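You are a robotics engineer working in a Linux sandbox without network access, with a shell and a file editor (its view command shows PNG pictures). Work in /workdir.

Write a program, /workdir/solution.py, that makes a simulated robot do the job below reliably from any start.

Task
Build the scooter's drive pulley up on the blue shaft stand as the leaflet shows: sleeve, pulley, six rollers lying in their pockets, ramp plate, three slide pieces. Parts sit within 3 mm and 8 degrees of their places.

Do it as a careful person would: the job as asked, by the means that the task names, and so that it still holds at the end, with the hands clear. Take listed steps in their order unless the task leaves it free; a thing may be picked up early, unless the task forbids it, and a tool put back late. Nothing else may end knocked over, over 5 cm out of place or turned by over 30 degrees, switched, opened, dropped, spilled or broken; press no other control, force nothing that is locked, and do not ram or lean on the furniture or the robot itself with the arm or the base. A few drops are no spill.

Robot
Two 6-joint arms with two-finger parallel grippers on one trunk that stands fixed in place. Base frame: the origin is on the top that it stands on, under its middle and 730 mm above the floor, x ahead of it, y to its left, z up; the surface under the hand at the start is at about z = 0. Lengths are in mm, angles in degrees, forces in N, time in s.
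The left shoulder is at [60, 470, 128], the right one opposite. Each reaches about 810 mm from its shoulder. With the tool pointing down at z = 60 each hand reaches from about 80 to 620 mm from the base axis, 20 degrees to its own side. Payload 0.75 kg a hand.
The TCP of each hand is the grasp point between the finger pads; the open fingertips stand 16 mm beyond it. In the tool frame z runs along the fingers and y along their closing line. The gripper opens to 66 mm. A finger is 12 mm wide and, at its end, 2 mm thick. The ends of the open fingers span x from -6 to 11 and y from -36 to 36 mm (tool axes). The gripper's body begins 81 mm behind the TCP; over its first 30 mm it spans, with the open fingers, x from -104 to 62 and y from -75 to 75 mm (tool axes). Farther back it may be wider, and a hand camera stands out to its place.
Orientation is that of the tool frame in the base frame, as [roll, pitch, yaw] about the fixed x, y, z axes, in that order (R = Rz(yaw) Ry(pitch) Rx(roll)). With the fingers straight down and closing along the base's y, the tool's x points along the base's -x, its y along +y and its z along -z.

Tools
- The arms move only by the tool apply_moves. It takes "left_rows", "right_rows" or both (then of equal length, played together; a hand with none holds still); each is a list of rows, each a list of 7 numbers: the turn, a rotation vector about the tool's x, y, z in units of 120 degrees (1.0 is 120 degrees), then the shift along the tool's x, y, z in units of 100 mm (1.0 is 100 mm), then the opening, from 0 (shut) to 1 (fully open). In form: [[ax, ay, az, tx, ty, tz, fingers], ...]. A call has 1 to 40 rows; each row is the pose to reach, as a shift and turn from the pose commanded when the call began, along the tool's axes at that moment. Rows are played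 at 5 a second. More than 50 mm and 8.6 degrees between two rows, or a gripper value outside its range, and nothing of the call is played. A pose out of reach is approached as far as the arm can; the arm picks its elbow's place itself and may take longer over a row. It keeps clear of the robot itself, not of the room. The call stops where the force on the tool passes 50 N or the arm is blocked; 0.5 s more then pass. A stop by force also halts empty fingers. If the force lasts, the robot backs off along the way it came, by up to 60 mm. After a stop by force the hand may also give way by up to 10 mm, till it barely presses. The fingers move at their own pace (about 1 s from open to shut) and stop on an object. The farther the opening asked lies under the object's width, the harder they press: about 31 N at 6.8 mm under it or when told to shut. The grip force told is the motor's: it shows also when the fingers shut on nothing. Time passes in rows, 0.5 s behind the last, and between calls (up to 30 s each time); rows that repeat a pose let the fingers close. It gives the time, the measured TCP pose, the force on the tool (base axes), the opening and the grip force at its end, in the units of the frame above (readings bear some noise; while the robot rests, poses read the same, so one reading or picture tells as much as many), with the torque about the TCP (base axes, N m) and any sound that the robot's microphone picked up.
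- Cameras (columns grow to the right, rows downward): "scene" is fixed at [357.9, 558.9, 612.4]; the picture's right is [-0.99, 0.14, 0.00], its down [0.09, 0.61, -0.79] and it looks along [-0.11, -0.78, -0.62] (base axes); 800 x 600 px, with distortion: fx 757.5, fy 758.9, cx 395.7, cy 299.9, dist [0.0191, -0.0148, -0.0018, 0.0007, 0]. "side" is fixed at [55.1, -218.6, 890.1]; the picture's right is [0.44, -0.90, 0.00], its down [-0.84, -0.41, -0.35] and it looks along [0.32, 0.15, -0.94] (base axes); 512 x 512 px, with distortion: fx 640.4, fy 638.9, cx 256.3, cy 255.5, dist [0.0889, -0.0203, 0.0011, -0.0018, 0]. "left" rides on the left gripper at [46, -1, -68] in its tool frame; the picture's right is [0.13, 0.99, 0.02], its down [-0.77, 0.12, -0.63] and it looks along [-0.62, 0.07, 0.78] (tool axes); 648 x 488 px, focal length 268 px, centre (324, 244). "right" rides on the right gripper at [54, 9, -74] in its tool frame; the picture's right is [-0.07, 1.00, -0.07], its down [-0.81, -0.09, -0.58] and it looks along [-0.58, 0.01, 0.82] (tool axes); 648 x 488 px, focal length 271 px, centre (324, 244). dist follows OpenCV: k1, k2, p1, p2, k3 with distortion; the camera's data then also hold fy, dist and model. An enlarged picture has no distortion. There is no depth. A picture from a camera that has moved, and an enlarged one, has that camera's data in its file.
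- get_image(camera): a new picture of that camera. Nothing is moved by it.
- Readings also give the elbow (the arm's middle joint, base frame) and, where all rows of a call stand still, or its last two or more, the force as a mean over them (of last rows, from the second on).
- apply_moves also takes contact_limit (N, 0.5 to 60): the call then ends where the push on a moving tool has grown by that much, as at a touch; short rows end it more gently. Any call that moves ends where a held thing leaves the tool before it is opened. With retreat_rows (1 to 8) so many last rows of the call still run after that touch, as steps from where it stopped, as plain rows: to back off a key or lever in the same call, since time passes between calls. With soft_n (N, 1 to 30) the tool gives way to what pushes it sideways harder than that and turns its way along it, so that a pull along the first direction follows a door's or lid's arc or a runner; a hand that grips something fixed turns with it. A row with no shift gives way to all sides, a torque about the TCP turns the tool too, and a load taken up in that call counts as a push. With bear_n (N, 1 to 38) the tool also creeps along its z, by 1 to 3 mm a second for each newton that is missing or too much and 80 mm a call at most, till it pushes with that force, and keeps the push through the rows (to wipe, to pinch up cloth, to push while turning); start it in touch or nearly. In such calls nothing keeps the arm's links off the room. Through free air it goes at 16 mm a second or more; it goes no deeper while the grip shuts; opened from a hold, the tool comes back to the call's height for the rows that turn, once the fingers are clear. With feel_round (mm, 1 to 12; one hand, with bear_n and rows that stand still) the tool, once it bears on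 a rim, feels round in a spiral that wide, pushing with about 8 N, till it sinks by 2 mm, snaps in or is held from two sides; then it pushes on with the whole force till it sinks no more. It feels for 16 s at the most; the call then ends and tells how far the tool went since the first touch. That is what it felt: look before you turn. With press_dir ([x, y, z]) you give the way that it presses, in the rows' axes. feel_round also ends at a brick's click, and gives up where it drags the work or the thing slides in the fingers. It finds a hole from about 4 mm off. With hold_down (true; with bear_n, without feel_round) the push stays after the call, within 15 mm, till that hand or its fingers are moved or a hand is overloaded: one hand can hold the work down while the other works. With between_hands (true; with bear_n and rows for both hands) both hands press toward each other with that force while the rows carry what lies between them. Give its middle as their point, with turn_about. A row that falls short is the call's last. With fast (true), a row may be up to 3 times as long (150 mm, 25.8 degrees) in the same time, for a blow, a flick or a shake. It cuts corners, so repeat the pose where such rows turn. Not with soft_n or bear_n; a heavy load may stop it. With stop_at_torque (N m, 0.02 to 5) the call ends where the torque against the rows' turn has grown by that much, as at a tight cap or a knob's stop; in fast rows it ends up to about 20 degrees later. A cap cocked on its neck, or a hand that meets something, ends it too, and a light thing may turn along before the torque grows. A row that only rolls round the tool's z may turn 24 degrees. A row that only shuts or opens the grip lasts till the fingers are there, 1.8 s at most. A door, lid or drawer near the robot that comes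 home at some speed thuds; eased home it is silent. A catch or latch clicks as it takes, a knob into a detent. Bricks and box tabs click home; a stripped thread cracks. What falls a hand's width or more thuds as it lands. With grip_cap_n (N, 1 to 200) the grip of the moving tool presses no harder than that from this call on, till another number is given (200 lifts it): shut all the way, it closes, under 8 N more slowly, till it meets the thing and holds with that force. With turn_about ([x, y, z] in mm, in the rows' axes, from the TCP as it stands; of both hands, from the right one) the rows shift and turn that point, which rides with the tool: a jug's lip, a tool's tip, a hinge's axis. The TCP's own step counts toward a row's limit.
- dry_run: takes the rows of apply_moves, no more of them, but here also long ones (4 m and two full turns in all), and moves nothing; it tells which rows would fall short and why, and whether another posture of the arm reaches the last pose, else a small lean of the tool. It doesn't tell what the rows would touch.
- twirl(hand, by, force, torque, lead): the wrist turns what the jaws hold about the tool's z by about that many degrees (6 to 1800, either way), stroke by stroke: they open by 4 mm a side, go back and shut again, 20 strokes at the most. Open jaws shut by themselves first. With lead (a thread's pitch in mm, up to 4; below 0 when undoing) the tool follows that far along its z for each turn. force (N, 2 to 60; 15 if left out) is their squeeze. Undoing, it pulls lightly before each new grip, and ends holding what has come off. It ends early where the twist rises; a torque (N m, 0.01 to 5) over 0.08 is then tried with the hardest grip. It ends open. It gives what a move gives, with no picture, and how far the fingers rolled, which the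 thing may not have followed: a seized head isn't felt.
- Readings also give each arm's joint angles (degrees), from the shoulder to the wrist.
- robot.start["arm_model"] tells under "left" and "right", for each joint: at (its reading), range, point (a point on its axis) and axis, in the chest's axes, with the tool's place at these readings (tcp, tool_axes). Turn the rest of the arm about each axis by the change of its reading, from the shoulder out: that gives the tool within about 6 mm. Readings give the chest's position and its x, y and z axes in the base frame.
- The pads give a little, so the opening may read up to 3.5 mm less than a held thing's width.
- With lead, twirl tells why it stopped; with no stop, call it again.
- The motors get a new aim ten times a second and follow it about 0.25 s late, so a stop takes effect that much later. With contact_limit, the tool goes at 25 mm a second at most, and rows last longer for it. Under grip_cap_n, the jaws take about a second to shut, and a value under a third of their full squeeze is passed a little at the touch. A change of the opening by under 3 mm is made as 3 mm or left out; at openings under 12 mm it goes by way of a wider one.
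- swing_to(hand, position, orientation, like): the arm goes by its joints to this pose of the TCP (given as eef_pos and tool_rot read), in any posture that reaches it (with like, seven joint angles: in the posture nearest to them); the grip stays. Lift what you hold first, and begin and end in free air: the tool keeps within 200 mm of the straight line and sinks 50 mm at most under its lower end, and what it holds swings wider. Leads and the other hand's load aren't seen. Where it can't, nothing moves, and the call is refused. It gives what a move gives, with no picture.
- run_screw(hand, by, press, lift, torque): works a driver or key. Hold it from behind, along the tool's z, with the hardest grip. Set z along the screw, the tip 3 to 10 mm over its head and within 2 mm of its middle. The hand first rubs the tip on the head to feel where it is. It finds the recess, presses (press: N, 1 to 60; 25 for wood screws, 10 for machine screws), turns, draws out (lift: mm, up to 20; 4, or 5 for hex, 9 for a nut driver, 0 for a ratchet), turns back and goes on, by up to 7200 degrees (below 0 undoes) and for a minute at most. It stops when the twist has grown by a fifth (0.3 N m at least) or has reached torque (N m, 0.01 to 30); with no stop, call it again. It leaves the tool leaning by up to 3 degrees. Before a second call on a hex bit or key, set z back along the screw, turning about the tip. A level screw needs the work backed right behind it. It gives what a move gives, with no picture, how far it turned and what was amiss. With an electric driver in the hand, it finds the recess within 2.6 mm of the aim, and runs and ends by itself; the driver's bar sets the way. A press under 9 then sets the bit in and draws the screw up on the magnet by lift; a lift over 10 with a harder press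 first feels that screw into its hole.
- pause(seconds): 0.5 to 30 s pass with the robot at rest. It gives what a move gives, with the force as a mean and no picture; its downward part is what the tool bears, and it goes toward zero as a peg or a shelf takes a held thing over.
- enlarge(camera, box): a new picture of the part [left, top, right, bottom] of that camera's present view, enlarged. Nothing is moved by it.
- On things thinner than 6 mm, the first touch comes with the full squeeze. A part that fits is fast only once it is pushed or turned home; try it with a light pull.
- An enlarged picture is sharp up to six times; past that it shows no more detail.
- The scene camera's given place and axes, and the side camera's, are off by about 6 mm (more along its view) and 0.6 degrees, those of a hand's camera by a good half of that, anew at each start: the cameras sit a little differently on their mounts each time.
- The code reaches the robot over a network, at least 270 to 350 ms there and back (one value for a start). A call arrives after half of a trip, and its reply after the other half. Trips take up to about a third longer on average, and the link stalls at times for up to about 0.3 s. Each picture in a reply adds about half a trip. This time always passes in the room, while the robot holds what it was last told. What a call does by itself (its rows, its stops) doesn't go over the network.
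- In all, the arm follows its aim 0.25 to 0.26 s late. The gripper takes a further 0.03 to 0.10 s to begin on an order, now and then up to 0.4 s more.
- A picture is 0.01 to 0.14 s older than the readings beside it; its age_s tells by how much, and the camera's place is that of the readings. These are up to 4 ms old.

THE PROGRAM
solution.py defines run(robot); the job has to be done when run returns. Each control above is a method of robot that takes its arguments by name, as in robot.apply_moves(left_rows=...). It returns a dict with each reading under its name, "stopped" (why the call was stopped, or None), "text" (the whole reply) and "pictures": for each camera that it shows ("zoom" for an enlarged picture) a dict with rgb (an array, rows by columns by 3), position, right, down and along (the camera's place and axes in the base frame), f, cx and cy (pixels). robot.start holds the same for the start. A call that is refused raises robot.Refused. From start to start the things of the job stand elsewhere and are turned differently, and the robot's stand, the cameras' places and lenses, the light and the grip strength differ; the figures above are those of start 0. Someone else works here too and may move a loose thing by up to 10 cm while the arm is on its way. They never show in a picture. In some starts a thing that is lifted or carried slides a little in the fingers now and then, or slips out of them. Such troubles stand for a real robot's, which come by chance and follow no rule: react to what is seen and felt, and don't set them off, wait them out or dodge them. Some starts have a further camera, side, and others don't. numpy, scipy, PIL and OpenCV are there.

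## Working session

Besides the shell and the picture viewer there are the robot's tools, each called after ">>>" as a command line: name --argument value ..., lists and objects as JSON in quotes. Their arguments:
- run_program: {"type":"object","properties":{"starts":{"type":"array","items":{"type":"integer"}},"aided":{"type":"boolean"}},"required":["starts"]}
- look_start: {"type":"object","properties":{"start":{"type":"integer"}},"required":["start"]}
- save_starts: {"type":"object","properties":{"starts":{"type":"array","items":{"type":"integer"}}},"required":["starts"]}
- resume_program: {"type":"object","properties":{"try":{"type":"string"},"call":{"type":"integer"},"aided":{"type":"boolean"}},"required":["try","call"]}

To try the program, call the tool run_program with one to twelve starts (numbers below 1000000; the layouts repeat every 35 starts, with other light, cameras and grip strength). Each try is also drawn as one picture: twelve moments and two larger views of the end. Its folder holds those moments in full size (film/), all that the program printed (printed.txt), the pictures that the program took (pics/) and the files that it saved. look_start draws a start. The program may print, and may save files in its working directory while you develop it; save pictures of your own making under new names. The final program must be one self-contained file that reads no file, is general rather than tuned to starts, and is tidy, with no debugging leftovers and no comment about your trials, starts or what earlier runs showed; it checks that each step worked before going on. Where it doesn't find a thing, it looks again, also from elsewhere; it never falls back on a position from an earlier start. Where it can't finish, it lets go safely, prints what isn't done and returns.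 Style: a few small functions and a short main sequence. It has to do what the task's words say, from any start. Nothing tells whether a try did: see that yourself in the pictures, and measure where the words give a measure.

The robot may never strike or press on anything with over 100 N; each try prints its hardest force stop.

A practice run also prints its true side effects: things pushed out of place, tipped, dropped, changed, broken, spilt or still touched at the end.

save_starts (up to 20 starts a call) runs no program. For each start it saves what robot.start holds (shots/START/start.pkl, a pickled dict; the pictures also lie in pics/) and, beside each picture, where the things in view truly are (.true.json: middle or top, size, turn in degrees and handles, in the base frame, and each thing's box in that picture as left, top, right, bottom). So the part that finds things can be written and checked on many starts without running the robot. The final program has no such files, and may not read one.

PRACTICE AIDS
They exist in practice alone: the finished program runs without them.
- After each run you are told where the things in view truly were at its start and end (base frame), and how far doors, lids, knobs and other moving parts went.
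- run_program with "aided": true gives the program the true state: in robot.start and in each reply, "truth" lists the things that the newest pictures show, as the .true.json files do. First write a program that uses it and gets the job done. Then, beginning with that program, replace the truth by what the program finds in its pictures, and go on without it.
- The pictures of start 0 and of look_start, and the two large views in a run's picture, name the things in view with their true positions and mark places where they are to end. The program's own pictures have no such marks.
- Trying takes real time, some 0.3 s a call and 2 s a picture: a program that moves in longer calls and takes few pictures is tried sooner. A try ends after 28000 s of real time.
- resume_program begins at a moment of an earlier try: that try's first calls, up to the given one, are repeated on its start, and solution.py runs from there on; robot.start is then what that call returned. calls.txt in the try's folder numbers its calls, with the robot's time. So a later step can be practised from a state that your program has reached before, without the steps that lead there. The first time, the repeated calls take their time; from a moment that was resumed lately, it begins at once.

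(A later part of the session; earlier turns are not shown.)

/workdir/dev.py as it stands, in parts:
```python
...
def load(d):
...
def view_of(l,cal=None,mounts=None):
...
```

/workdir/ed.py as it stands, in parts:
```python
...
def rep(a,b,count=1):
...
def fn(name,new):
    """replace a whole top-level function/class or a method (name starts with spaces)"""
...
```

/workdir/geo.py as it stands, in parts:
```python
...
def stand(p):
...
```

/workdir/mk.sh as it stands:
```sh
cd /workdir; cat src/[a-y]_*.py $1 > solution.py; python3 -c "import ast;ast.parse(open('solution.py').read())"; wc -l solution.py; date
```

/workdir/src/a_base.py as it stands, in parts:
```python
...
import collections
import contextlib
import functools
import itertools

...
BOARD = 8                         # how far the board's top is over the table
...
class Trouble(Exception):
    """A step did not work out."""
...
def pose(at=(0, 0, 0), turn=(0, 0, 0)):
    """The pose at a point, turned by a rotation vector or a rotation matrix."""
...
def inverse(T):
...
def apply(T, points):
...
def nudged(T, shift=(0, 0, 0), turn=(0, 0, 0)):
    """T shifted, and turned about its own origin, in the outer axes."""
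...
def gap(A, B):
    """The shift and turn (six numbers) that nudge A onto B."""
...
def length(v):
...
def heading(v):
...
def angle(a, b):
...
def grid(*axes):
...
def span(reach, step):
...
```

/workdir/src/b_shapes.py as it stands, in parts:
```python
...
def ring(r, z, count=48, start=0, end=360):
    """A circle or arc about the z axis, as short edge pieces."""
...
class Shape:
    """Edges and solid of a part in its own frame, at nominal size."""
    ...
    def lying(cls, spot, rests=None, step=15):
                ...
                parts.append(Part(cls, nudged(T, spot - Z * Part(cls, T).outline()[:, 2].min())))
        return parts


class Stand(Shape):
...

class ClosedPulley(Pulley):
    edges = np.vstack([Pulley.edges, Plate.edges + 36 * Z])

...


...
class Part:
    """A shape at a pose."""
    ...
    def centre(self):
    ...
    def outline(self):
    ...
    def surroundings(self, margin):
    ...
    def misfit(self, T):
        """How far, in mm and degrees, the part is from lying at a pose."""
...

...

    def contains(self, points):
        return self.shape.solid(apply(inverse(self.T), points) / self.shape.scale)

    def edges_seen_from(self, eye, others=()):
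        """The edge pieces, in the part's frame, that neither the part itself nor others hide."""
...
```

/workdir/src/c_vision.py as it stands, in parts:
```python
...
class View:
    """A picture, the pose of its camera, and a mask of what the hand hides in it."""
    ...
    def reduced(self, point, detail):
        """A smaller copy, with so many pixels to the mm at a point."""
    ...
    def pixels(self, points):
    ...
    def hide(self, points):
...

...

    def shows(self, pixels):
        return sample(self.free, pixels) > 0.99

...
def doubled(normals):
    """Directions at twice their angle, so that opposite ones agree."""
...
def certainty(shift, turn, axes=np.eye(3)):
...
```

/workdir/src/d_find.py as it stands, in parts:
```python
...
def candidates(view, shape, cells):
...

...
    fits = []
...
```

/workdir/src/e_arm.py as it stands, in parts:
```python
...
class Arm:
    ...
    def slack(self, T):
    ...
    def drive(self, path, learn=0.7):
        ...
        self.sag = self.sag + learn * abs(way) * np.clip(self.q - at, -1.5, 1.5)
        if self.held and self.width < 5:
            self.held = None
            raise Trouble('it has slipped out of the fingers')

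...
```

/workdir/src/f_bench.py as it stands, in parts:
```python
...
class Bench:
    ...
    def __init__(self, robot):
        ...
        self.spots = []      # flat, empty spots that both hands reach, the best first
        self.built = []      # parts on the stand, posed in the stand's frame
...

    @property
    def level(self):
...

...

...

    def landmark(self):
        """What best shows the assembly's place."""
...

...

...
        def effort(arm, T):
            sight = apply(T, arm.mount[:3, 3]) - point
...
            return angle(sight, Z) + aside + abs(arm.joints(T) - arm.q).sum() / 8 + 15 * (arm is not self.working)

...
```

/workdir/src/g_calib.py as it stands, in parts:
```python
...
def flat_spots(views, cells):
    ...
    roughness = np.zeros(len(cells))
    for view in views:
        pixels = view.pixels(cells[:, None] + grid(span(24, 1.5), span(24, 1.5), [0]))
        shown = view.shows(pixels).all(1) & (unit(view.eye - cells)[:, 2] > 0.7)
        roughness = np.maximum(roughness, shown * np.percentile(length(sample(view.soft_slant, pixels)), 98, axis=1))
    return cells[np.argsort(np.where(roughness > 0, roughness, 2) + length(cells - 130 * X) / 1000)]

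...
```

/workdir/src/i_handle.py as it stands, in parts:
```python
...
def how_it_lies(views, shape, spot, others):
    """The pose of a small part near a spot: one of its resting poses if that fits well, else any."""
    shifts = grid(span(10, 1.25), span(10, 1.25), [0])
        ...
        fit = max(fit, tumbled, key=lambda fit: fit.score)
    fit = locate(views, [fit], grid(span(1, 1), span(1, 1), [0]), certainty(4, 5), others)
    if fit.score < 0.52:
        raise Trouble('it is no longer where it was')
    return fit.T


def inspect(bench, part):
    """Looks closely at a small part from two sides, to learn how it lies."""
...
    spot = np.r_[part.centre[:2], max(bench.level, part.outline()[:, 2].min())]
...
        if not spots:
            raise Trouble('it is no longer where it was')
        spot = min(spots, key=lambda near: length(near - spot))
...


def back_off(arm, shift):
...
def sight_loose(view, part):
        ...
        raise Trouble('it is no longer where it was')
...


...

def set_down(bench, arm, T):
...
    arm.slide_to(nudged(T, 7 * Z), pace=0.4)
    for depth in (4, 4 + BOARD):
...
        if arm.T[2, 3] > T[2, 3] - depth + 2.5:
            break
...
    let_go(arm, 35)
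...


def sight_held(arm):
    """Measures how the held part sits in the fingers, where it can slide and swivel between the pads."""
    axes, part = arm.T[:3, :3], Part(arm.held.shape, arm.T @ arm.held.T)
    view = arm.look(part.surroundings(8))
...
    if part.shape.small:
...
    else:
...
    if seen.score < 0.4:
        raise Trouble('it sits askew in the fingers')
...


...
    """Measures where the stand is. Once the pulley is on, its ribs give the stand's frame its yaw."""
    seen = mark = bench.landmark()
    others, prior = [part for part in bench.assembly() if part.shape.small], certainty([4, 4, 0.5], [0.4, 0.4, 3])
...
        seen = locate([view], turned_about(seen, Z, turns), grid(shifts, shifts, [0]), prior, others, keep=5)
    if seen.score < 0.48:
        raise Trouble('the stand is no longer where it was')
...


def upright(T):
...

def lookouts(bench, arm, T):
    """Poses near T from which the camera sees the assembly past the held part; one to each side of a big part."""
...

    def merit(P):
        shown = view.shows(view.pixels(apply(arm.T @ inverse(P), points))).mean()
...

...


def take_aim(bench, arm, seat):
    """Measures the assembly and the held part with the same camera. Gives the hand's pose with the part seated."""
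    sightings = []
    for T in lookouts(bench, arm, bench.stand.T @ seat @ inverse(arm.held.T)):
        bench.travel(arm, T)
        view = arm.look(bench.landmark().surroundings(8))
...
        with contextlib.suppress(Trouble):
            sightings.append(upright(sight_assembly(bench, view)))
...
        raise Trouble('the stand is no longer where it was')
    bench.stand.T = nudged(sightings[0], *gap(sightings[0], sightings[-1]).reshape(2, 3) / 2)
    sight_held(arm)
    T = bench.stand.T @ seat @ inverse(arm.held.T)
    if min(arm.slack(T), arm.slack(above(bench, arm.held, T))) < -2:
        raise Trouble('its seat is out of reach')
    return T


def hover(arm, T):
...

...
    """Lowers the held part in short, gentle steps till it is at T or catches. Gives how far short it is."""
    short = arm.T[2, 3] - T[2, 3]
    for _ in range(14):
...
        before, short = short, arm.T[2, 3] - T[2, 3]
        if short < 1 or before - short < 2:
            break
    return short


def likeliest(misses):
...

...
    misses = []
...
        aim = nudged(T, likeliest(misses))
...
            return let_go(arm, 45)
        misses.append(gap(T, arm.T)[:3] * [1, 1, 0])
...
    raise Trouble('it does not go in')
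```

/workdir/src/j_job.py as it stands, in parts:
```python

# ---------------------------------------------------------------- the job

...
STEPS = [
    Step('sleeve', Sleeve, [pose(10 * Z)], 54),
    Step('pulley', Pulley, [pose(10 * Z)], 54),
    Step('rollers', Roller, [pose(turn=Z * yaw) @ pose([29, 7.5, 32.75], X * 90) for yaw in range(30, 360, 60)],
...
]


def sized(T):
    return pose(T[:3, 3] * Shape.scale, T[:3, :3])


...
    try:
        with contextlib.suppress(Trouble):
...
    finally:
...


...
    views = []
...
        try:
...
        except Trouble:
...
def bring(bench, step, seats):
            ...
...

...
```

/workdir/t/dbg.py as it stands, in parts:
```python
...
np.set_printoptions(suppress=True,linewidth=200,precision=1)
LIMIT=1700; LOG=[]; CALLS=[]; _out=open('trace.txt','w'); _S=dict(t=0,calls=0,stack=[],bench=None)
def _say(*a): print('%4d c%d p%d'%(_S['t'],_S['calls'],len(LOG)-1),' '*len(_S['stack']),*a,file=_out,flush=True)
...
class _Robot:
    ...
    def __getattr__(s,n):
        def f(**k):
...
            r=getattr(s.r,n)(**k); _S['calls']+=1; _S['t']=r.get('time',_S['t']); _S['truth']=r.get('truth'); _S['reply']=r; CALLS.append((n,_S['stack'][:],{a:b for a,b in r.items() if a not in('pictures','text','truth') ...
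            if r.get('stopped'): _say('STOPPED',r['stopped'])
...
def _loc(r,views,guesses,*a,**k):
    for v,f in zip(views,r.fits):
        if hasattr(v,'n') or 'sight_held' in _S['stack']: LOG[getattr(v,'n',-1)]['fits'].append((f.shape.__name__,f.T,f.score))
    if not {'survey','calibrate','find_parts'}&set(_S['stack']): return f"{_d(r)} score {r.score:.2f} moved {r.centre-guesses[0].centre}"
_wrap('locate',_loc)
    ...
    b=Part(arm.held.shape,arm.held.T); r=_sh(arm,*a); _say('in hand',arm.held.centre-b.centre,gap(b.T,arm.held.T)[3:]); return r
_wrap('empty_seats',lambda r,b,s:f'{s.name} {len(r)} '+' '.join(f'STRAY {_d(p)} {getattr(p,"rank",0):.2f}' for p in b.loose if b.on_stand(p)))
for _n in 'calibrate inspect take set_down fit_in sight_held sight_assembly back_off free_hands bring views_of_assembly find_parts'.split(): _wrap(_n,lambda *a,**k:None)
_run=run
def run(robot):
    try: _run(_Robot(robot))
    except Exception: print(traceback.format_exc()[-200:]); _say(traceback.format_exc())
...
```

View /workdir/v/show.png

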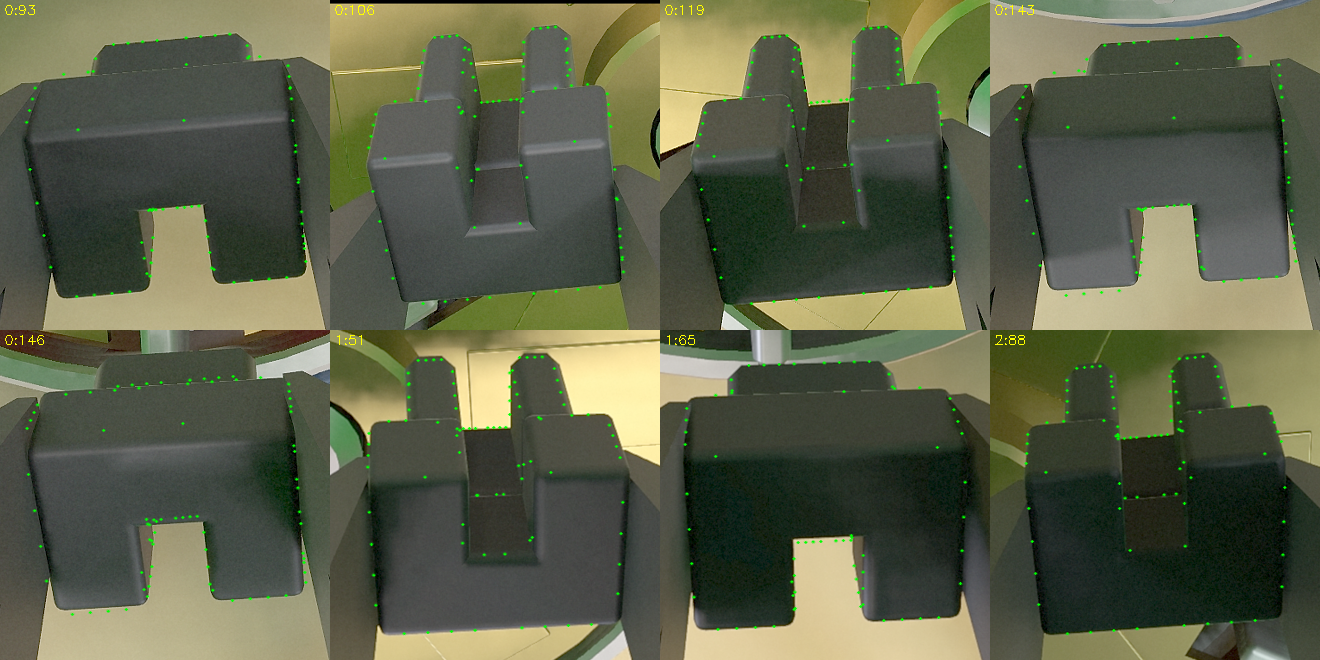

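```bash
cd /workdir && python3 - <<'E'
from ed import *
fn('sight_held','''
def sight_held(arm):
    """Measures how the held part sits in the fingers, where it can slide and swivel between the pads."""
    axes, part = arm.T[:3, :3], Part(arm.held.shape, arm.T @ arm.held.T)
    view = arm.look(part.surroundings(8))
    guesses = turned_about(part, axes[:, 1], [0] if part.shape is Roller else span(20, 4))
    if part.shape.small:
        view, depths, prior = View(view.rgb, view.f, view.middle, view.T), [0], ([2, 0.5, 0.6], [0.5, 4, 0.5])
    else:
        guesses, depths, prior = guesses + turned_about(part, Z, span(21, 6)), span(6, 2), ([2, 0.5, 2], [0.5, 4, 3])
    seen = locate([view], guesses, grid(span(8, 0.8), span(1, 0.5), depths) @ axes.T, certainty(*prior, axes), keep=8)
    if seen.score < 0.4:
        raise Trouble('it sits askew in the fingers')
    arm.held.T = inverse(arm.T) @ part.brought_to(seen.T)
''')
rep('''    if part.shape.period:
        return seen.T
    return nudged(part.T, gap(part.T, seen.T)[:3], swing(part.T[:3, 2], seen.T[:3, 2]))
''','''    return part.brought_to(seen.T)
''')
rep('''    def contains(self, points):''','''    def brought_to(self, T):
        """A fitted pose, less the spin that a round part's fit leaves open."""
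        return T if self.shape.period else nudged(self.T, gap(self.T, T)[:3], swing(self.T[:3, 2], T[:3, 2]))

    def contains(self, points):''')
fn('sight_assembly','''
def sight_assembly(bench, view, shifts=span(21, 1.5)):
    """Measures where the stand is. Once the pulley is on, its ribs give the stand's frame its yaw."""
    seen = mark = bench.landmark()
    others, prior = [part for part in bench.assembly() if part.shape.small], certainty([4, 4, 0.5], [0.4, 0.4, 3])
    for turns, shifts in (([0], shifts), (span(mark.shape.period / 2, 2), [0])):
        seen = locate([view], turned_about(seen, Z, turns), grid(shifts, shifts, [0]), prior, others, keep=5)
    if seen.score < 0.48:
        raise Trouble('the stand is no longer where it was')
    return mark.brought_to(seen.T) @ inverse(mark.T) @ bench.stand.T
''')
fn('lookouts','''
def lookouts(bench, arm, T):
    """Poses near T from which the camera sees the assembly past the held part; one to each side of a big part."""
    view, room, mark = arm.view(arm.first_picture), Room(bench), bench.landmark()
    view.hide(apply(arm.T, arm.held.surroundings(2)))
    points = apply(mark.T, mark.edges_seen_from(mark.centre + 200 * Z).mean(1))
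    sides, way = [np.arange(60, 220, 20), -np.arange(60, 220, 20)], 1000
    if arm.held.shape.small:
        sides, way, points = [span(40, 20)], 400, np.vstack([points, apply(T, arm.held.outline())])

    def merit(P):
        shown = view.shows(view.pixels(apply(arm.T @ inverse(P), points))).mean()
        return min(shown, 0.75) - length(gap(P, T)) / way + min(0, arm.slack(P) - 1, room.for_hand(arm, P) - 8)

    start, level = above(bench, arm.held, T), pose(turn=Z * heading(T[:3, 0]))
    shifts = [apply(level, grid(span(90, 15), side, [0, 20, 45, 75, 110])) for side in sides]
    best = [max((nudged(start, shift) for shift in some), key=merit) for some in shifts]
    return [P for P in best if merit(P) > 0.1]
''')
fn('take_aim','''
def take_aim(bench, arm, seat):
    """Measures the assembly and the held part with the same camera. Gives the hand's pose with the part seated."""
    sightings = []
    for T in lookouts(bench, arm, bench.stand.T @ seat @ inverse(arm.held.T)):
        bench.travel(arm, T)
        view = arm.look(bench.landmark().surroundings(8))
        view.hide(apply(arm.T, arm.held.surroundings(2)))
        with contextlib.suppress(Trouble):
            sightings.append(upright(sight_assembly(bench, view)))
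    if not sightings:
        raise Trouble('the stand is no longer where it was')
    bench.stand.T = nudged(sightings[0], *gap(sightings[0], sightings[-1]).reshape(2, 3) / 2)
    sight_held(arm)
    T = bench.stand.T @ seat @ inverse(arm.held.T)
    if min(arm.slack(T), arm.slack(above(bench, arm.held, T))) < -2:
        raise Trouble('its seat is out of reach')
    return T
''')
fn('sink','''
def sink(arm, T):
    """Lowers the held part in short, gentle steps till it is at T or catches. Gives how far short it is."""
    short = arm.T[2, 3] - T[2, 3]
    for _ in range(14):
        arm.slide_to(nudged(T, max(-3, short - 8) * Z), pace=0.3)
        before, short = short, arm.T[2, 3] - T[2, 3]
        if short < 1 or before - short < 2:
            break
    return short
''')
fn('fit_in','''
def fit_in(bench, arm, seat, depth):
    """Puts the held part into its seat. Where it catches, it is lifted, aimed anew and tried a little to one side."""
    misses = []
    while len(misses) < 7:
        T = take_aim(bench, arm, seat)
        aim = nudged(T, likeliest(misses))
        bench.travel(arm, nudged(above(bench, arm.held, aim), 2 * Z))
        hover(arm, nudged(aim, (depth * Shape.scale + 5) * Z))
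        if sink(arm, aim) < 3:
            return let_go(arm, 45)
        misses.append(gap(T, arm.T)[:3] * [1, 1, 0])
        arm.slide_to(above(bench, arm.held, arm.T))
    raise Trouble('it does not go in')
''')
fn('inspect','''
def inspect(bench, part):
    """Looks closely at a small part from two sides, to learn how it lies."""
    others, views = bench.assembly() * bench.on_stand(part), []
    arms = [min(bench.arms, key=lambda arm: length(arm.shoulder - part.centre))]
    spot = np.r_[part.centre[:2], max(bench.level, part.outline()[:, 2].min())]
    while len(views) < 2:
        arm = bench.visit(spot + 11 * Z, 150, arms, views)
        views.append(arm.look(spot + grid([-38, 38], [-38, 38], [0, 30])))
        views[-1].hide_all(other for other in others if other.shape is part.shape)
        spots = candidates(views[0].reduced(spot, 1.2), part.shape, spot + grid(span(24, 1.5), span(24, 1.5), [0]))
        if not spots:
            raise Trouble('it is no longer where it was')
        spot = min(spots, key=lambda near: length(near - spot))
    part.T = how_it_lies(views, part.shape, spot - 2 * Z, others)
''')
rep('''    def shows(self, pixels):''','''    def hide_all(self, parts):
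        for part in parts:
            self.hide(part.outline())

    def shows(self, pixels):''')
rep('''        for view, part in itertools.product(views, known):
            view.hide(part.outline())
        known = find_parts(views, shape, wanted[shape], cells(2)) if wanted[shape] else []
''','''        for view in views:
            view.hide_all(known)
        found = find_parts(views, shape, cells(2)) if wanted[shape] else []
        known = sorted(found, key=lambda part: 0.2 * bench.failures_at(part) - part.rank)[:wanted[shape]]
''')
rep('''def find_parts(views, shape, count, cells):
    """Up to so many parts of a shape, on the board or on the table beside it."""''','''def find_parts(views, shape, cells):
    """What may be parts of a shape, resting on some cells or a board's thickness lower; the likeliest first."""''')
rep("    return parts[:count]","    return parts")
rep('''    def visit(self, point, distance, arms=None, apart_from=None):
        """Brings a camera over a point, or beside an earlier line of sight. Gives that arm."""''','''    def visit(self, point, distance, arms=None, earlier=()):
        """Brings a camera over a point, or aside from earlier views of it. Gives that arm."""''')
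rep("            aside = 0 if apart_from is None else 3 * max(0, 35 - angle(sight, apart_from - point))\n","            aside = sum(3 * max(0, 32 - angle(sight, view.eye - point)) for view in earlier)\n")
rep('''posed in the stand's frame

''','''posed in the stand's frame
        self.failures = []   # places at which a part was not found or could not be taken

''')
rep('''    def landmark(self):''','''    def on_stand(self, part):
        return bool(length((part.centre - self.stand.centre)[:2]) < Stand.radius)

    def failures_at(self, part):
        return sum(length((part.centre - place)[:2]) < 12 for place in self.failures)

    def landmark(self):''')
open('src/j_job.py','w').write('''

# ---------------------------------------------------------------- the job

# seats: in the stand's frame; depth: how far a part sinks from its first touch; turn: how far
# it may be turned in its seat; release: where, from its seat, it is let go
Step = collections.namedtuple('Step', 'name shape seats depth turn release', defaults=[7, (0, 0, 0)])
STEPS = [
    Step('sleeve', Sleeve, [pose(10 * Z)], 54),
    Step('pulley', Pulley, [pose(10 * Z)], 54),
    Step('rollers', Roller, [pose(turn=Z * yaw) @ pose([29, 7.5, 32.75], X * 90) for yaw in range(30, 360, 60)],
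         18, release=(1.8, 4.8, 0)),
    Step('ramp plate', Plate, [pose(46 * Z)], 18, turn=2.5),
    Step('slide pieces', Slide, [pose(turn=Z * yaw) @ pose([41.2, 0, 36]) for yaw in (0, 120, 240)], 18),
]


def sized(T):
    return pose(T[:3, 3] * Shape.scale, T[:3, :3])


def sight_step(bench, step, view, *shifts):
    """Measures where the stand is, with or without a step's parts on it."""
    before = bench.built
    bench.built = before + [Part(step.shape, sized(seat)) for seat in step.seats if len(step.seats) == 1]
    try:
        with contextlib.suppress(Trouble):
            return sight_assembly(bench, view, *shifts)
    finally:
        bench.built = before
    return sight_assembly(bench, view, *shifts)


def views_of_assembly(bench, step):
    """Two close views, their cameras posed by the assembly itself. If that has moved, it is searched for."""
    views = []
    for _ in range(5):
        arm = bench.visit(bench.stand.centre + 15 * Z, 185, earlier=views)
        view = arm.look(apply(bench.stand.T, np.vstack([ring(70, 0), ring(62, 62)])[:, 0]))
        try:
            frame = sight_step(bench, step, view)
        except Trouble:
            views, view = [], bench.visit(bench.stand.centre, 300, earlier=[view]).look()
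            bench.stand.T = upright(sight_step(bench, step, view, span(130, 2)))
            continue
        bench.stand.T = bench.stand.T if views else upright(frame)
        views.append(View(view.rgb, view.f, view.middle, bench.stand.T @ inverse(frame) @ view.T, view.free))
        if len(views) == 2:
            return views
    raise Trouble('the stand is not to be seen')


def empty_seats(bench, step):
    """Notes which of a step's parts sit as they should, and any that lies astray on the stand. Gives the other seats."""
    bench.built = [part for part in bench.built if part.shape is not step.shape]
    views, empty = views_of_assembly(bench, step), []
    others = bench.assembly()
    for seat in map(sized, step.seats):
        ideal = Part(step.shape, bench.stand.T @ seat)
        seen = locate(views, turned_about(ideal, Z, span(6, 3)), grid(span(2, 1), span(2, 1), [0]), certainty(1.5, 2), others)
        shift, turn = seen.misfit(ideal.T)
        if seen.score > 0.52 and shift < 2.7 and turn < step.turn:
            bench.built.append(Part(step.shape, seat))
        else:
            empty.append(seat)
    if len(empty) > sum(part.shape is step.shape for part in bench.loose) and len(bench.spots):
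        view = views[0].reduced(ideal.centre, 1.5)
        view.hide_all(bench.assembly()[len(others):])
        cells = grid(span(54, 2), span(54, 2), ideal.outline()[:, 2].min() + np.arange(8, step.depth, 8))
        strays = find_parts([view], step.shape, cells + bench.stand.centre * [1, 1, 0])
        bench.loose += [part for part in strays if part.rank > 0.6 + 0.1 * bench.failures_at(part)][:1]
    return empty


def missing(bench):
    return {step.shape: len(step.seats) - sum(part.shape is step.shape for part in bench.built) for step in STEPS}


def next_part(bench, shape):
    """A loose part: one astray on the stand, else the one with the most room. It is searched for if none is known."""
    for wider in (0, 60, 140, None):
        parts = [part for part in bench.loose if part.shape is shape]
        if parts:
            return max(parts, key=lambda p: (bench.on_stand(p), min(Room(bench, p).from_parts(p.centre[None]))))
        if wider is None:
            raise Trouble('none is to be seen')
        survey(bench, missing(bench), wider)


def bring(bench, step, seats):
    """Brings one part to an empty seat, by way of a free spot where it needs another grip or hand."""
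    part = next_part(bench, step.shape)
    if step.shape is Pulley:
        seats = [seats[0] @ pose(turn=Z * yaw) for yaw in range(0, 60, 15)]
    for regrip in (4, 6, 8, 12, 20):
        try:
            if step.shape.small:
                inspect(bench, part)
            move = plan(bench, part, [seat @ pose(step.release) for seat in seats], regrip)
            take(bench, step.shape, move)
        except Trouble:
            bench.failures.append(part.centre)
            raise
        finally:
            bench.loose.remove(part)
        if move.final:
            return fit_in(bench, move.arm, inverse(bench.stand.T) @ move.end.T, step.depth)
        part = set_down(bench, move.arm, move.end.T @ inverse(move.arm.held.T))


def free_hands(bench):
    """Raises the hands, and puts what they still hold back where it came from."""
    for arm in bench.arms:
        with contextlib.suppress(Trouble):
            back_off(arm, max(0, bench.level + 130 - arm.T[2, 3]) * Z)
            if arm.held:
                set_down(bench, arm, arm.taken_at)


def assemble(bench):
    """Works through the steps. After trouble with a step's first part, the step before it is checked again."""
    done = 0
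    for _ in range(34):
        step, seats = STEPS[done], ()
        try:
            seats = empty_seats(bench, step)
            if seats:
                bring(bench, step, seats)
            else:
                done += 1
        except Trouble as trouble:
            print(f'{step.name}: {trouble}')
            free_hands(bench)
            done -= done > 0 and len(seats) == len(step.seats)
        if done == len(STEPS):
            return


def run(robot):
    bench = Bench(robot)
    try:
        calibrate(bench, robot.start['pictures'])
        assemble(bench)
    except (Trouble, robot.Refused) as trouble:
        print('Stopped:', trouble)
    free_hands(bench)
    for arm in bench.arms:
        with contextlib.suppress(Trouble):
            bench.park(arm)
    undone = [step.name for step in STEPS if missing(bench)[step.shape]]
    print('Not done: ' + ', '.join(undone) if undone else 'The pulley is built.')
''')
fn('set_down','''
def set_down(bench, arm, T):
    """Lowers the held part till the board, or the table beside it, bears it, and lets go. Gives the part."""
    bench.travel(arm, nudged(T, 25 * Z))
    arm.slide_to(nudged(T, 7 * Z), pace=0.4)
    for depth in (4, 4 + BOARD):
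        arm.slide_to(nudged(T, -depth * Z), pace=0.3)
        if arm.T[2, 3] > T[2, 3] - depth + 2.5:
            break
    bench.loose.append(Part(arm.held.shape, arm.T @ arm.held.T))
    let_go(arm, 35)
    return bench.loose[-1]
''')
rep('''        if self.held and self.width < 5:
''','''        if self.held and self.width < 5:
            self.held = None
''')
rep("back_off free_hand bring","back_off free_hands bring views_of_assembly find_parts")
rep("if not {'survey','calibrate'}&set(_S['stack'])","if not {'survey','calibrate','find_parts'}&set(_S['stack'])")
rep("lambda r,b,s:f'{s.name} {len(r)}')","lambda r,b,s:f'{s.name} {len(r)} '+' '.join(f'STRAY {_d(p)} {getattr(p,\"rank\",0):.2f}' for p in b.loose if b.on_stand(p)))")
rep("try: _run(_Robot(robot)); print('end')","try: _run(_Robot(robot))")
rep("            r=getattr(s.r,n)(**k);","            if _S['t']>LIMIT: raise RuntimeError('time limit')\n            r=getattr(s.r,n)(**k);")
rep("LOG=[];","LIMIT=1700; LOG=[];")
E
sh mk.sh t/dbg.py
cat > t/e1.py <<'E'
__name__='x'; exec(open('/workdir/t/replay.py').read())
# seat checks on single logged views
for a in sys.argv[1:]:
    r,s=a.split(':'); L=load(f'runs/{r}_start{s}')
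    for i,l in enumerate(L):
        if l['tag'].endswith('empty_seats') and len(l['fits'])>1 and i<128:
            Shape.scale=l['scale']; B=bench_at(l); B.spots=[1]; B.failures=[]; B.loose=[]; step=[x for x in STEPS if x.shape.__name__==l['fits'][-1][0]][0]; LAST.clear(); t0=time.time()
            def views_of_assembly(bench,step):
                view=view_of(l); frame=sight_step(bench,step,view); bench.stand.T=upright(frame); print(i,d(LAST[-1],l),end=' | '); LAST.clear()
                return [View(view.rgb, view.f, view.middle, bench.stand.T @ inverse(frame) @ view.T, view.free)]
            e=empty_seats(B,step); print(step.name,len(e),' '.join('%.2f'%p.score for p in LAST[:len(step.seats)]),'strays',[round(p.rank,2) for p in B.loose],'%.0fs'%(time.time()-t0),flush=True)
E
python3 t/e1.py 014:0 > /tmp/a.txt 2>&1 & python3 t/e1.py 014:1 014:2; wait; cat /tmp/a.txt
```

```text
1441 solution.py
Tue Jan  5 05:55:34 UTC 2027
26 Sleeve 0.88 err [ 5.6  1.2 -1.9] yaw 6.1/-136.0 tilt 0.1 | sleeve 0 0.85 strays [] 0s
39 Pulley 0.90 err [ 5.6  0.6 -2.9] yaw 9.9/129.0 tilt 0.1 | rollers 5 0.80 0.00 0.00 0.00 0.00 0.00 strays [] 1s
45 Closed 0.76 err [ 5.6  0.4 -3.7] yaw 8.9/129.0 tilt 0.4 | ramp plate 0 0.93 strays [] 2s
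52 Closed 0.68 err [ 4.7  0.3 -3.8] yaw 9.9/129.0 tilt 0.1 | slide pieces 2 0.73 0.18 0.22 strays [np.float64(0.68)] 5s
59 Closed 0.73 err [ 5.6  0.5 -3.2] yaw 9.8/129.0 tilt 0.1 | slide pieces 1 0.72 0.71 0.25 strays [np.float64(0.69)] 5s
66 Closed 0.61 err [ 5.4  0.9 -3.9] yaw 5.3/129.0 tilt 0.2 | slide pieces 3 0.68 0.73 0.70 strays [np.float64(0.77)] 6s
26 Sleeve 0.85 err [-4.6  2.2 -1.6] yaw -2.9/-100.0 tilt 0.1 | sleeve 0 0.88 strays [] 0s
39 Pulley 0.91 err [-5.9  2.4 -4.4] yaw 0.9/121.0 tilt 0.1 | rollers 5 0.00 0.00 0.00 0.74 0.00 0.00 strays [] 1s
46 Pulley 0.79 err [-5.   0.8 -4. ] yaw 4.2/125.0 tilt 0.1 | rollers 4 0.00 0.79 0.00 0.68 0.00 0.00 strays [] 1s
53 Pulley 0.89 err [-4.4  1.4 -4.8] yaw 0.6/122.0 tilt 0.1 | rollers 3 0.00 0.74 0.74 0.73 0.00 0.00 strays [] 1s
59 Closed 0.70 err [-4.6  0.5 -5. ] yaw 2.4/122.0 tilt 0.1 | ramp plate 0 0.90 strays [] 2s
66 Closed 0.69 err [-5.   0.4 -4.9] yaw 0.5/122.0 tilt 0.1 | slide pieces 2 0.72 0.28 0.25 strays [np.float64(0.81)] 5s
70 Closed 0.65 err [-8.3  1.4 -5.2] yaw 1.9/122.0 tilt 0.1 | slide pieces 2 0.69 0.35 0.16 strays [np.float64(0.8)] 5s
74 Closed 0.66 err [-8.2  1.4 -5.2] yaw 2.1/122.0 tilt 0.1 | slide pieces 2 0.75 0.42 0.17 strays [np.float64(0.75)] 5s
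89 Closed 0.72 err [-6.6  2.5 -5. ] yaw 1.7/121.0 tilt 0.2 | slide pieces 1 0.73 0.33 0.75 strays [np.float64(0.75)] 4s
96 Closed 0.57 err [-3.7 -0.6 -4.5] yaw -2.7/122.0 tilt 0.0 | slide pieces 2 0.67 0.86 0.68 strays [np.float64(0.87)] 5s
28 Sleeve 0.66 err [-6.3  1.  -2.6] yaw -6.0/-99.0 tilt 0.8 | sleeve 0 0.78 strays [] 0s
53 Pulley 0.82 err [-5.5  1.5 -5.9] yaw 14.4/14.0 tilt 0.1 | rollers 5 0.79 0.00 0.00 0.00 0.00 0.00 strays [] 1s
60 Pulley 0.73 err [-5.9  1.2 -6. ] yaw 18.0/18.0 tilt 0.1 | rollers 4 0.67 0.66 0.00 0.00 0.00 0.00 strays [] 1s
67 Pulley 0.91 err [-6.8  0.7 -5.7] yaw 11.0/11.0 tilt 0.1 | rollers 3 0.84 0.77 0.71 0.00 0.00 0.00 strays [] 1s
74 Pulley 0.78 err [-6.5  1.6 -6.3] yaw 13.9/14.0 tilt 0.1 | rollers 2 0.59 0.71 0.71 0.00 0.00 0.70 strays [] 1s
81 Pulley 0.82 err [-5.3  1.5 -5.8] yaw 17.9/18.0 tilt 0.1 | rollers 1 0.68 0.64 0.84 0.77 0.00 0.79 strays [] 1s
87 Closed 0.67 err [-6.3  1.8 -6.4] yaw 11.4/17.0 tilt 0.1 | ramp plate 0 0.92 strays [] 2s
100 Closed 0.71 err [-6.4  1.3 -6. ] yaw 27.5/29.0 tilt 0.1 | slide pieces 2 0.75 0.25 0.32 strays [np.float64(0.72)] 5s
113 Closed 0.68 err [-6.4  2.3 -6.2] yaw 10.7/13.0 tilt 0.2 | slide pieces 2 0.78 0.35 0.23 strays [np.float64(0.77)] 5s
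126 Closed 0.59 err [-6.8  0.6 -5.7] yaw 21.5/22.0 tilt 0.1 | slide pieces 2 0.73 0.28 0.22 strays [np.float64(0.69)] 5s
```

```bash
cd /workdir && python3 - <<'E'
from ed import *
fn('ClosedPulley','')
fn('    landmark','''
    def landmark(self):
        """What best shows the assembly's place: the pulley, once it is on."""
        pulleys = [part for part in self.assembly() if part.shape is Pulley]
        return pulleys[0] if pulleys else Part(SleevedStand if self.built else Stand, self.stand.T)
''')
rep('''    others, prior = [part for part in bench.assembly() if part.shape.small], certainty([4, 4, 0.5], [0.4, 0.4, 3])
''','''    others = [part for part in bench.assembly()[1:] if part.shape is not mark.shape]
    prior = certainty([4, 4, 0.5], [0.4, 0.4, 3])
''')
fn('sight_step','''
def sight_step(bench, step, view, *shifts):
    """Measures where the stand is, whether it bears the expected parts of a step, none of them or all."""
    earlier = [part for part in bench.built if part.shape is not step.shape]
    for built in (bench.built, earlier, earlier + [Part(step.shape, sized(seat)) for seat in step.seats]):
        supposed = copy.copy(bench)
        supposed.built = built
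        with contextlib.suppress(Trouble):
            return sight_assembly(supposed, view, *shifts)
    raise Trouble('the stand is not to be seen')
''')
rep("import contextlib\n","import contextlib\nimport copy\n")
rep('''    fit = locate(views, [fit], grid(span(1, 1), span(1, 1), [0]), certainty(4, 5), others)
    if fit.score < 0.52:
        raise Trouble('it is no longer where it was')
    return fit.T
''','''    return locate(views, [fit], grid(span(1, 1), span(1, 1), [0]), certainty(4, 5), others)
''')
rep('''"""The pose of a small part near a spot: one of its resting poses if that fits well, else any."""''','''"""A small part near a spot: in one of its resting poses if that fits well, else in any."""''')
rep('''    part.T = how_it_lies(views, part.shape, spot - 2 * Z, others)
''','''    seen = how_it_lies(views, part.shape, spot - 2 * Z, others)
    if seen.score < 0.5:
        raise Trouble('it is no longer where it was')
    part.T = seen.T
''')
fn('empty_seats','''
def find_stray(bench, step, views):
    """A part of a step that lies on the assembly but not in a seat, in a list."""
    others = bench.assembly()
    for view in views:
        view.hide_all(part for part in others if part.shape is step.shape)
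    heights = Part(step.shape, sized(step.seats[0])).outline()[:, 2].min() + np.arange(8, step.depth, 8)
    cells = bench.stand.T[:3, 3] + grid(span(54, 2), span(54, 2), heights)
    strays = find_parts([views[0].reduced(cells.mean(0), 1.5)], step.shape, cells)[:2]
    if step.shape.small:
        strays = [how_it_lies(views, step.shape, part.centre - 10 * Z, others) for part in strays]
    return [part for part in strays if bench.on_stand(part) and part.score > 0.55 + 0.05 * bench.failures_at(part)][:1]


def empty_seats(bench, step):
    """Looks at the stand, notes which of a step's parts sit as they should, and gives the other seats."""
    views, empty = views_of_assembly(bench, step), []
    bench.built = [part for part in bench.built if part.shape is not step.shape]
    others, shifts = bench.assembly(), grid(span(2, 1), span(2, 1), [0])
    for seat in map(sized, step.seats):
        ideal = Part(step.shape, bench.stand.T @ seat)
        seen = locate(views, turned_about(ideal, Z, span(6, 3)), shifts, certainty(1.5, 2), others)
        shift, turn = seen.misfit(ideal.T)
        if seen.score > 0.5 and shift < 2.7 and turn < step.turn:
            bench.built.append(Part(step.shape, seat))
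        else:
            empty.append(seat)
    if len(empty) > sum(part.shape is step.shape for part in bench.loose):
        bench.loose += find_stray(bench, step, views)
    return empty
''')
rep('''            return let_go(arm, 45)
''','''            bench.built.append(Part(arm.held.shape, seat))
            return let_go(arm, 45)
''')
rep('''        assemble(bench)
''','''        survey(bench, missing(bench))
        assemble(bench)
''')
rep("views_of_assembly find_parts","views_of_assembly find_parts find_stray")
E
sh mk.sh t/dbg.py; sed -i "s/round(p.rank,2) for p in B.loose/'%.2f'%p.score for p in B.loose/" t/e1.py
python3 t/e1.py 014:0 > /tmp/a.txt 2>&1 & python3 t/e1.py 014:1 014:2 | grep -v rollers; wait; grep -v rollers /tmp/a.txt
```

```text
1444 solution.py
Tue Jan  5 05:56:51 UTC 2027
26 Stand 0.89 err [ 5.7  1.2 -1.8] yaw 6.2/-136.0 tilt 0.1 | sleeve 0 0.85 strays [] 0s
45 Pulley 0.61 err [ 5.8  0.6 -3.7] yaw 8.5/129.0 tilt 0.1 | ramp plate 0 0.93 strays [] 1s
52 Pulley 0.72 err [ 5.2  0.5 -3.5] yaw 9.8/129.0 tilt 0.1 | slide pieces 2 0.70 0.27 0.24 strays ['0.57'] 18s
59 Pulley 0.74 err [ 5.5  0.8 -3.4] yaw 10.0/129.0 tilt 0.1 | slide pieces 1 0.75 0.71 0.30 strays [] 19s
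66 Pulley 0.61 err [ 5.2  0.7 -4.1] yaw 9.7/129.0 tilt 0.1 | slide pieces 0 0.76 0.73 0.69 strays [] 1s
26 Stand 0.85 err [-4.6  2.1 -1.5] yaw -3.0/-100.0 tilt 0.1 | sleeve 0 0.87 strays [] 0s
59 Pulley 0.59 err [-5.5  1.4 -4.3] yaw 1.4/122.0 tilt 0.1 | ramp plate 0 0.91 strays [] 1s
66 Pulley 0.81 err [-4.8  0.5 -4.7] yaw 0.5/122.0 tilt 0.1 | slide pieces 2 0.72 0.30 0.23 strays [] 17s
70 Pulley 0.73 err [-7.4  1.7 -4.8] yaw 1.6/122.0 tilt 0.1 | slide pieces 2 0.71 0.49 0.25 strays [] 20s
74 Pulley 0.74 err [-7.4  1.7 -4.8] yaw 1.2/122.0 tilt 0.2 | slide pieces 2 0.72 0.26 0.18 strays [] 16s
89 Pulley 0.76 err [-6.1  2.2 -4.7] yaw 1.6/121.0 tilt 0.1 | slide pieces 1 0.72 0.25 0.74 strays [] 10s
96 Pulley 0.65 err [-3.8 -0.6 -4.5] yaw 2.0/122.0 tilt 0.1 | slide pieces 0 0.64 0.77 0.67 strays [] 1s
28 Stand 0.78 err [-6.3  1.  -2.7] yaw -6.1/-99.0 tilt 0.8 | sleeve 0 0.78 strays [] 0s
87 Pulley 0.61 err [-6.1  1.  -5.6] yaw 17.1/17.0 tilt 0.1 | ramp plate 1 0.92 strays ['0.85'] 2s
/workdir/src/c_vision.py:90: RuntimeWarning: Mean of empty slice.
  scores.append((sample(view.soft_slant, spots) * doubled(normals)).sum(2).mean(1))
numpy/_core/_methods.py:136: RuntimeWarning: invalid value encountered in divide
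  ret = um.true_divide(
100 Pulley 0.77 err [-6.2  1.1 -5.3] yaw 28.9/29.0 tilt 0.1 | slide pieces 2 0.72 0.24 0.29 strays ['0.61'] 17s
113 Pulley 0.83 err [-6.1  2.  -5.7] yaw 13.3/13.0 tilt 0.1 | slide pieces 2 0.77 0.28 0.24 strays ['0.56'] 20s
126 Pulley 0.78 err [-5.9  1.  -6. ] yaw 21.3/22.0 tilt 0.0 | slide pieces 2 0.74 0.25 0.17 strays ['0.63'] 12s/workdir/src/c_vision.py:90: RuntimeWarning: Mean of empty slice.
  scores.append((sample(view.soft_slant, spots) * doubled(normals)).sum(2).mean(1))
numpy/_core/_methods.py:136: RuntimeWarning: invalid value encountered in divide
  ret = um.true_divide(
```

```bash
cd /workdir && python3 - <<'E'
from ed import *
rep("doubled(normals)).sum(2).mean(1))","doubled(normals)).sum((1, 2)) / max(len(edges), 30))")
E
sh mk.sh t/dbg.py
```

```text
1444 solution.py
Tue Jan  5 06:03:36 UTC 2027
```

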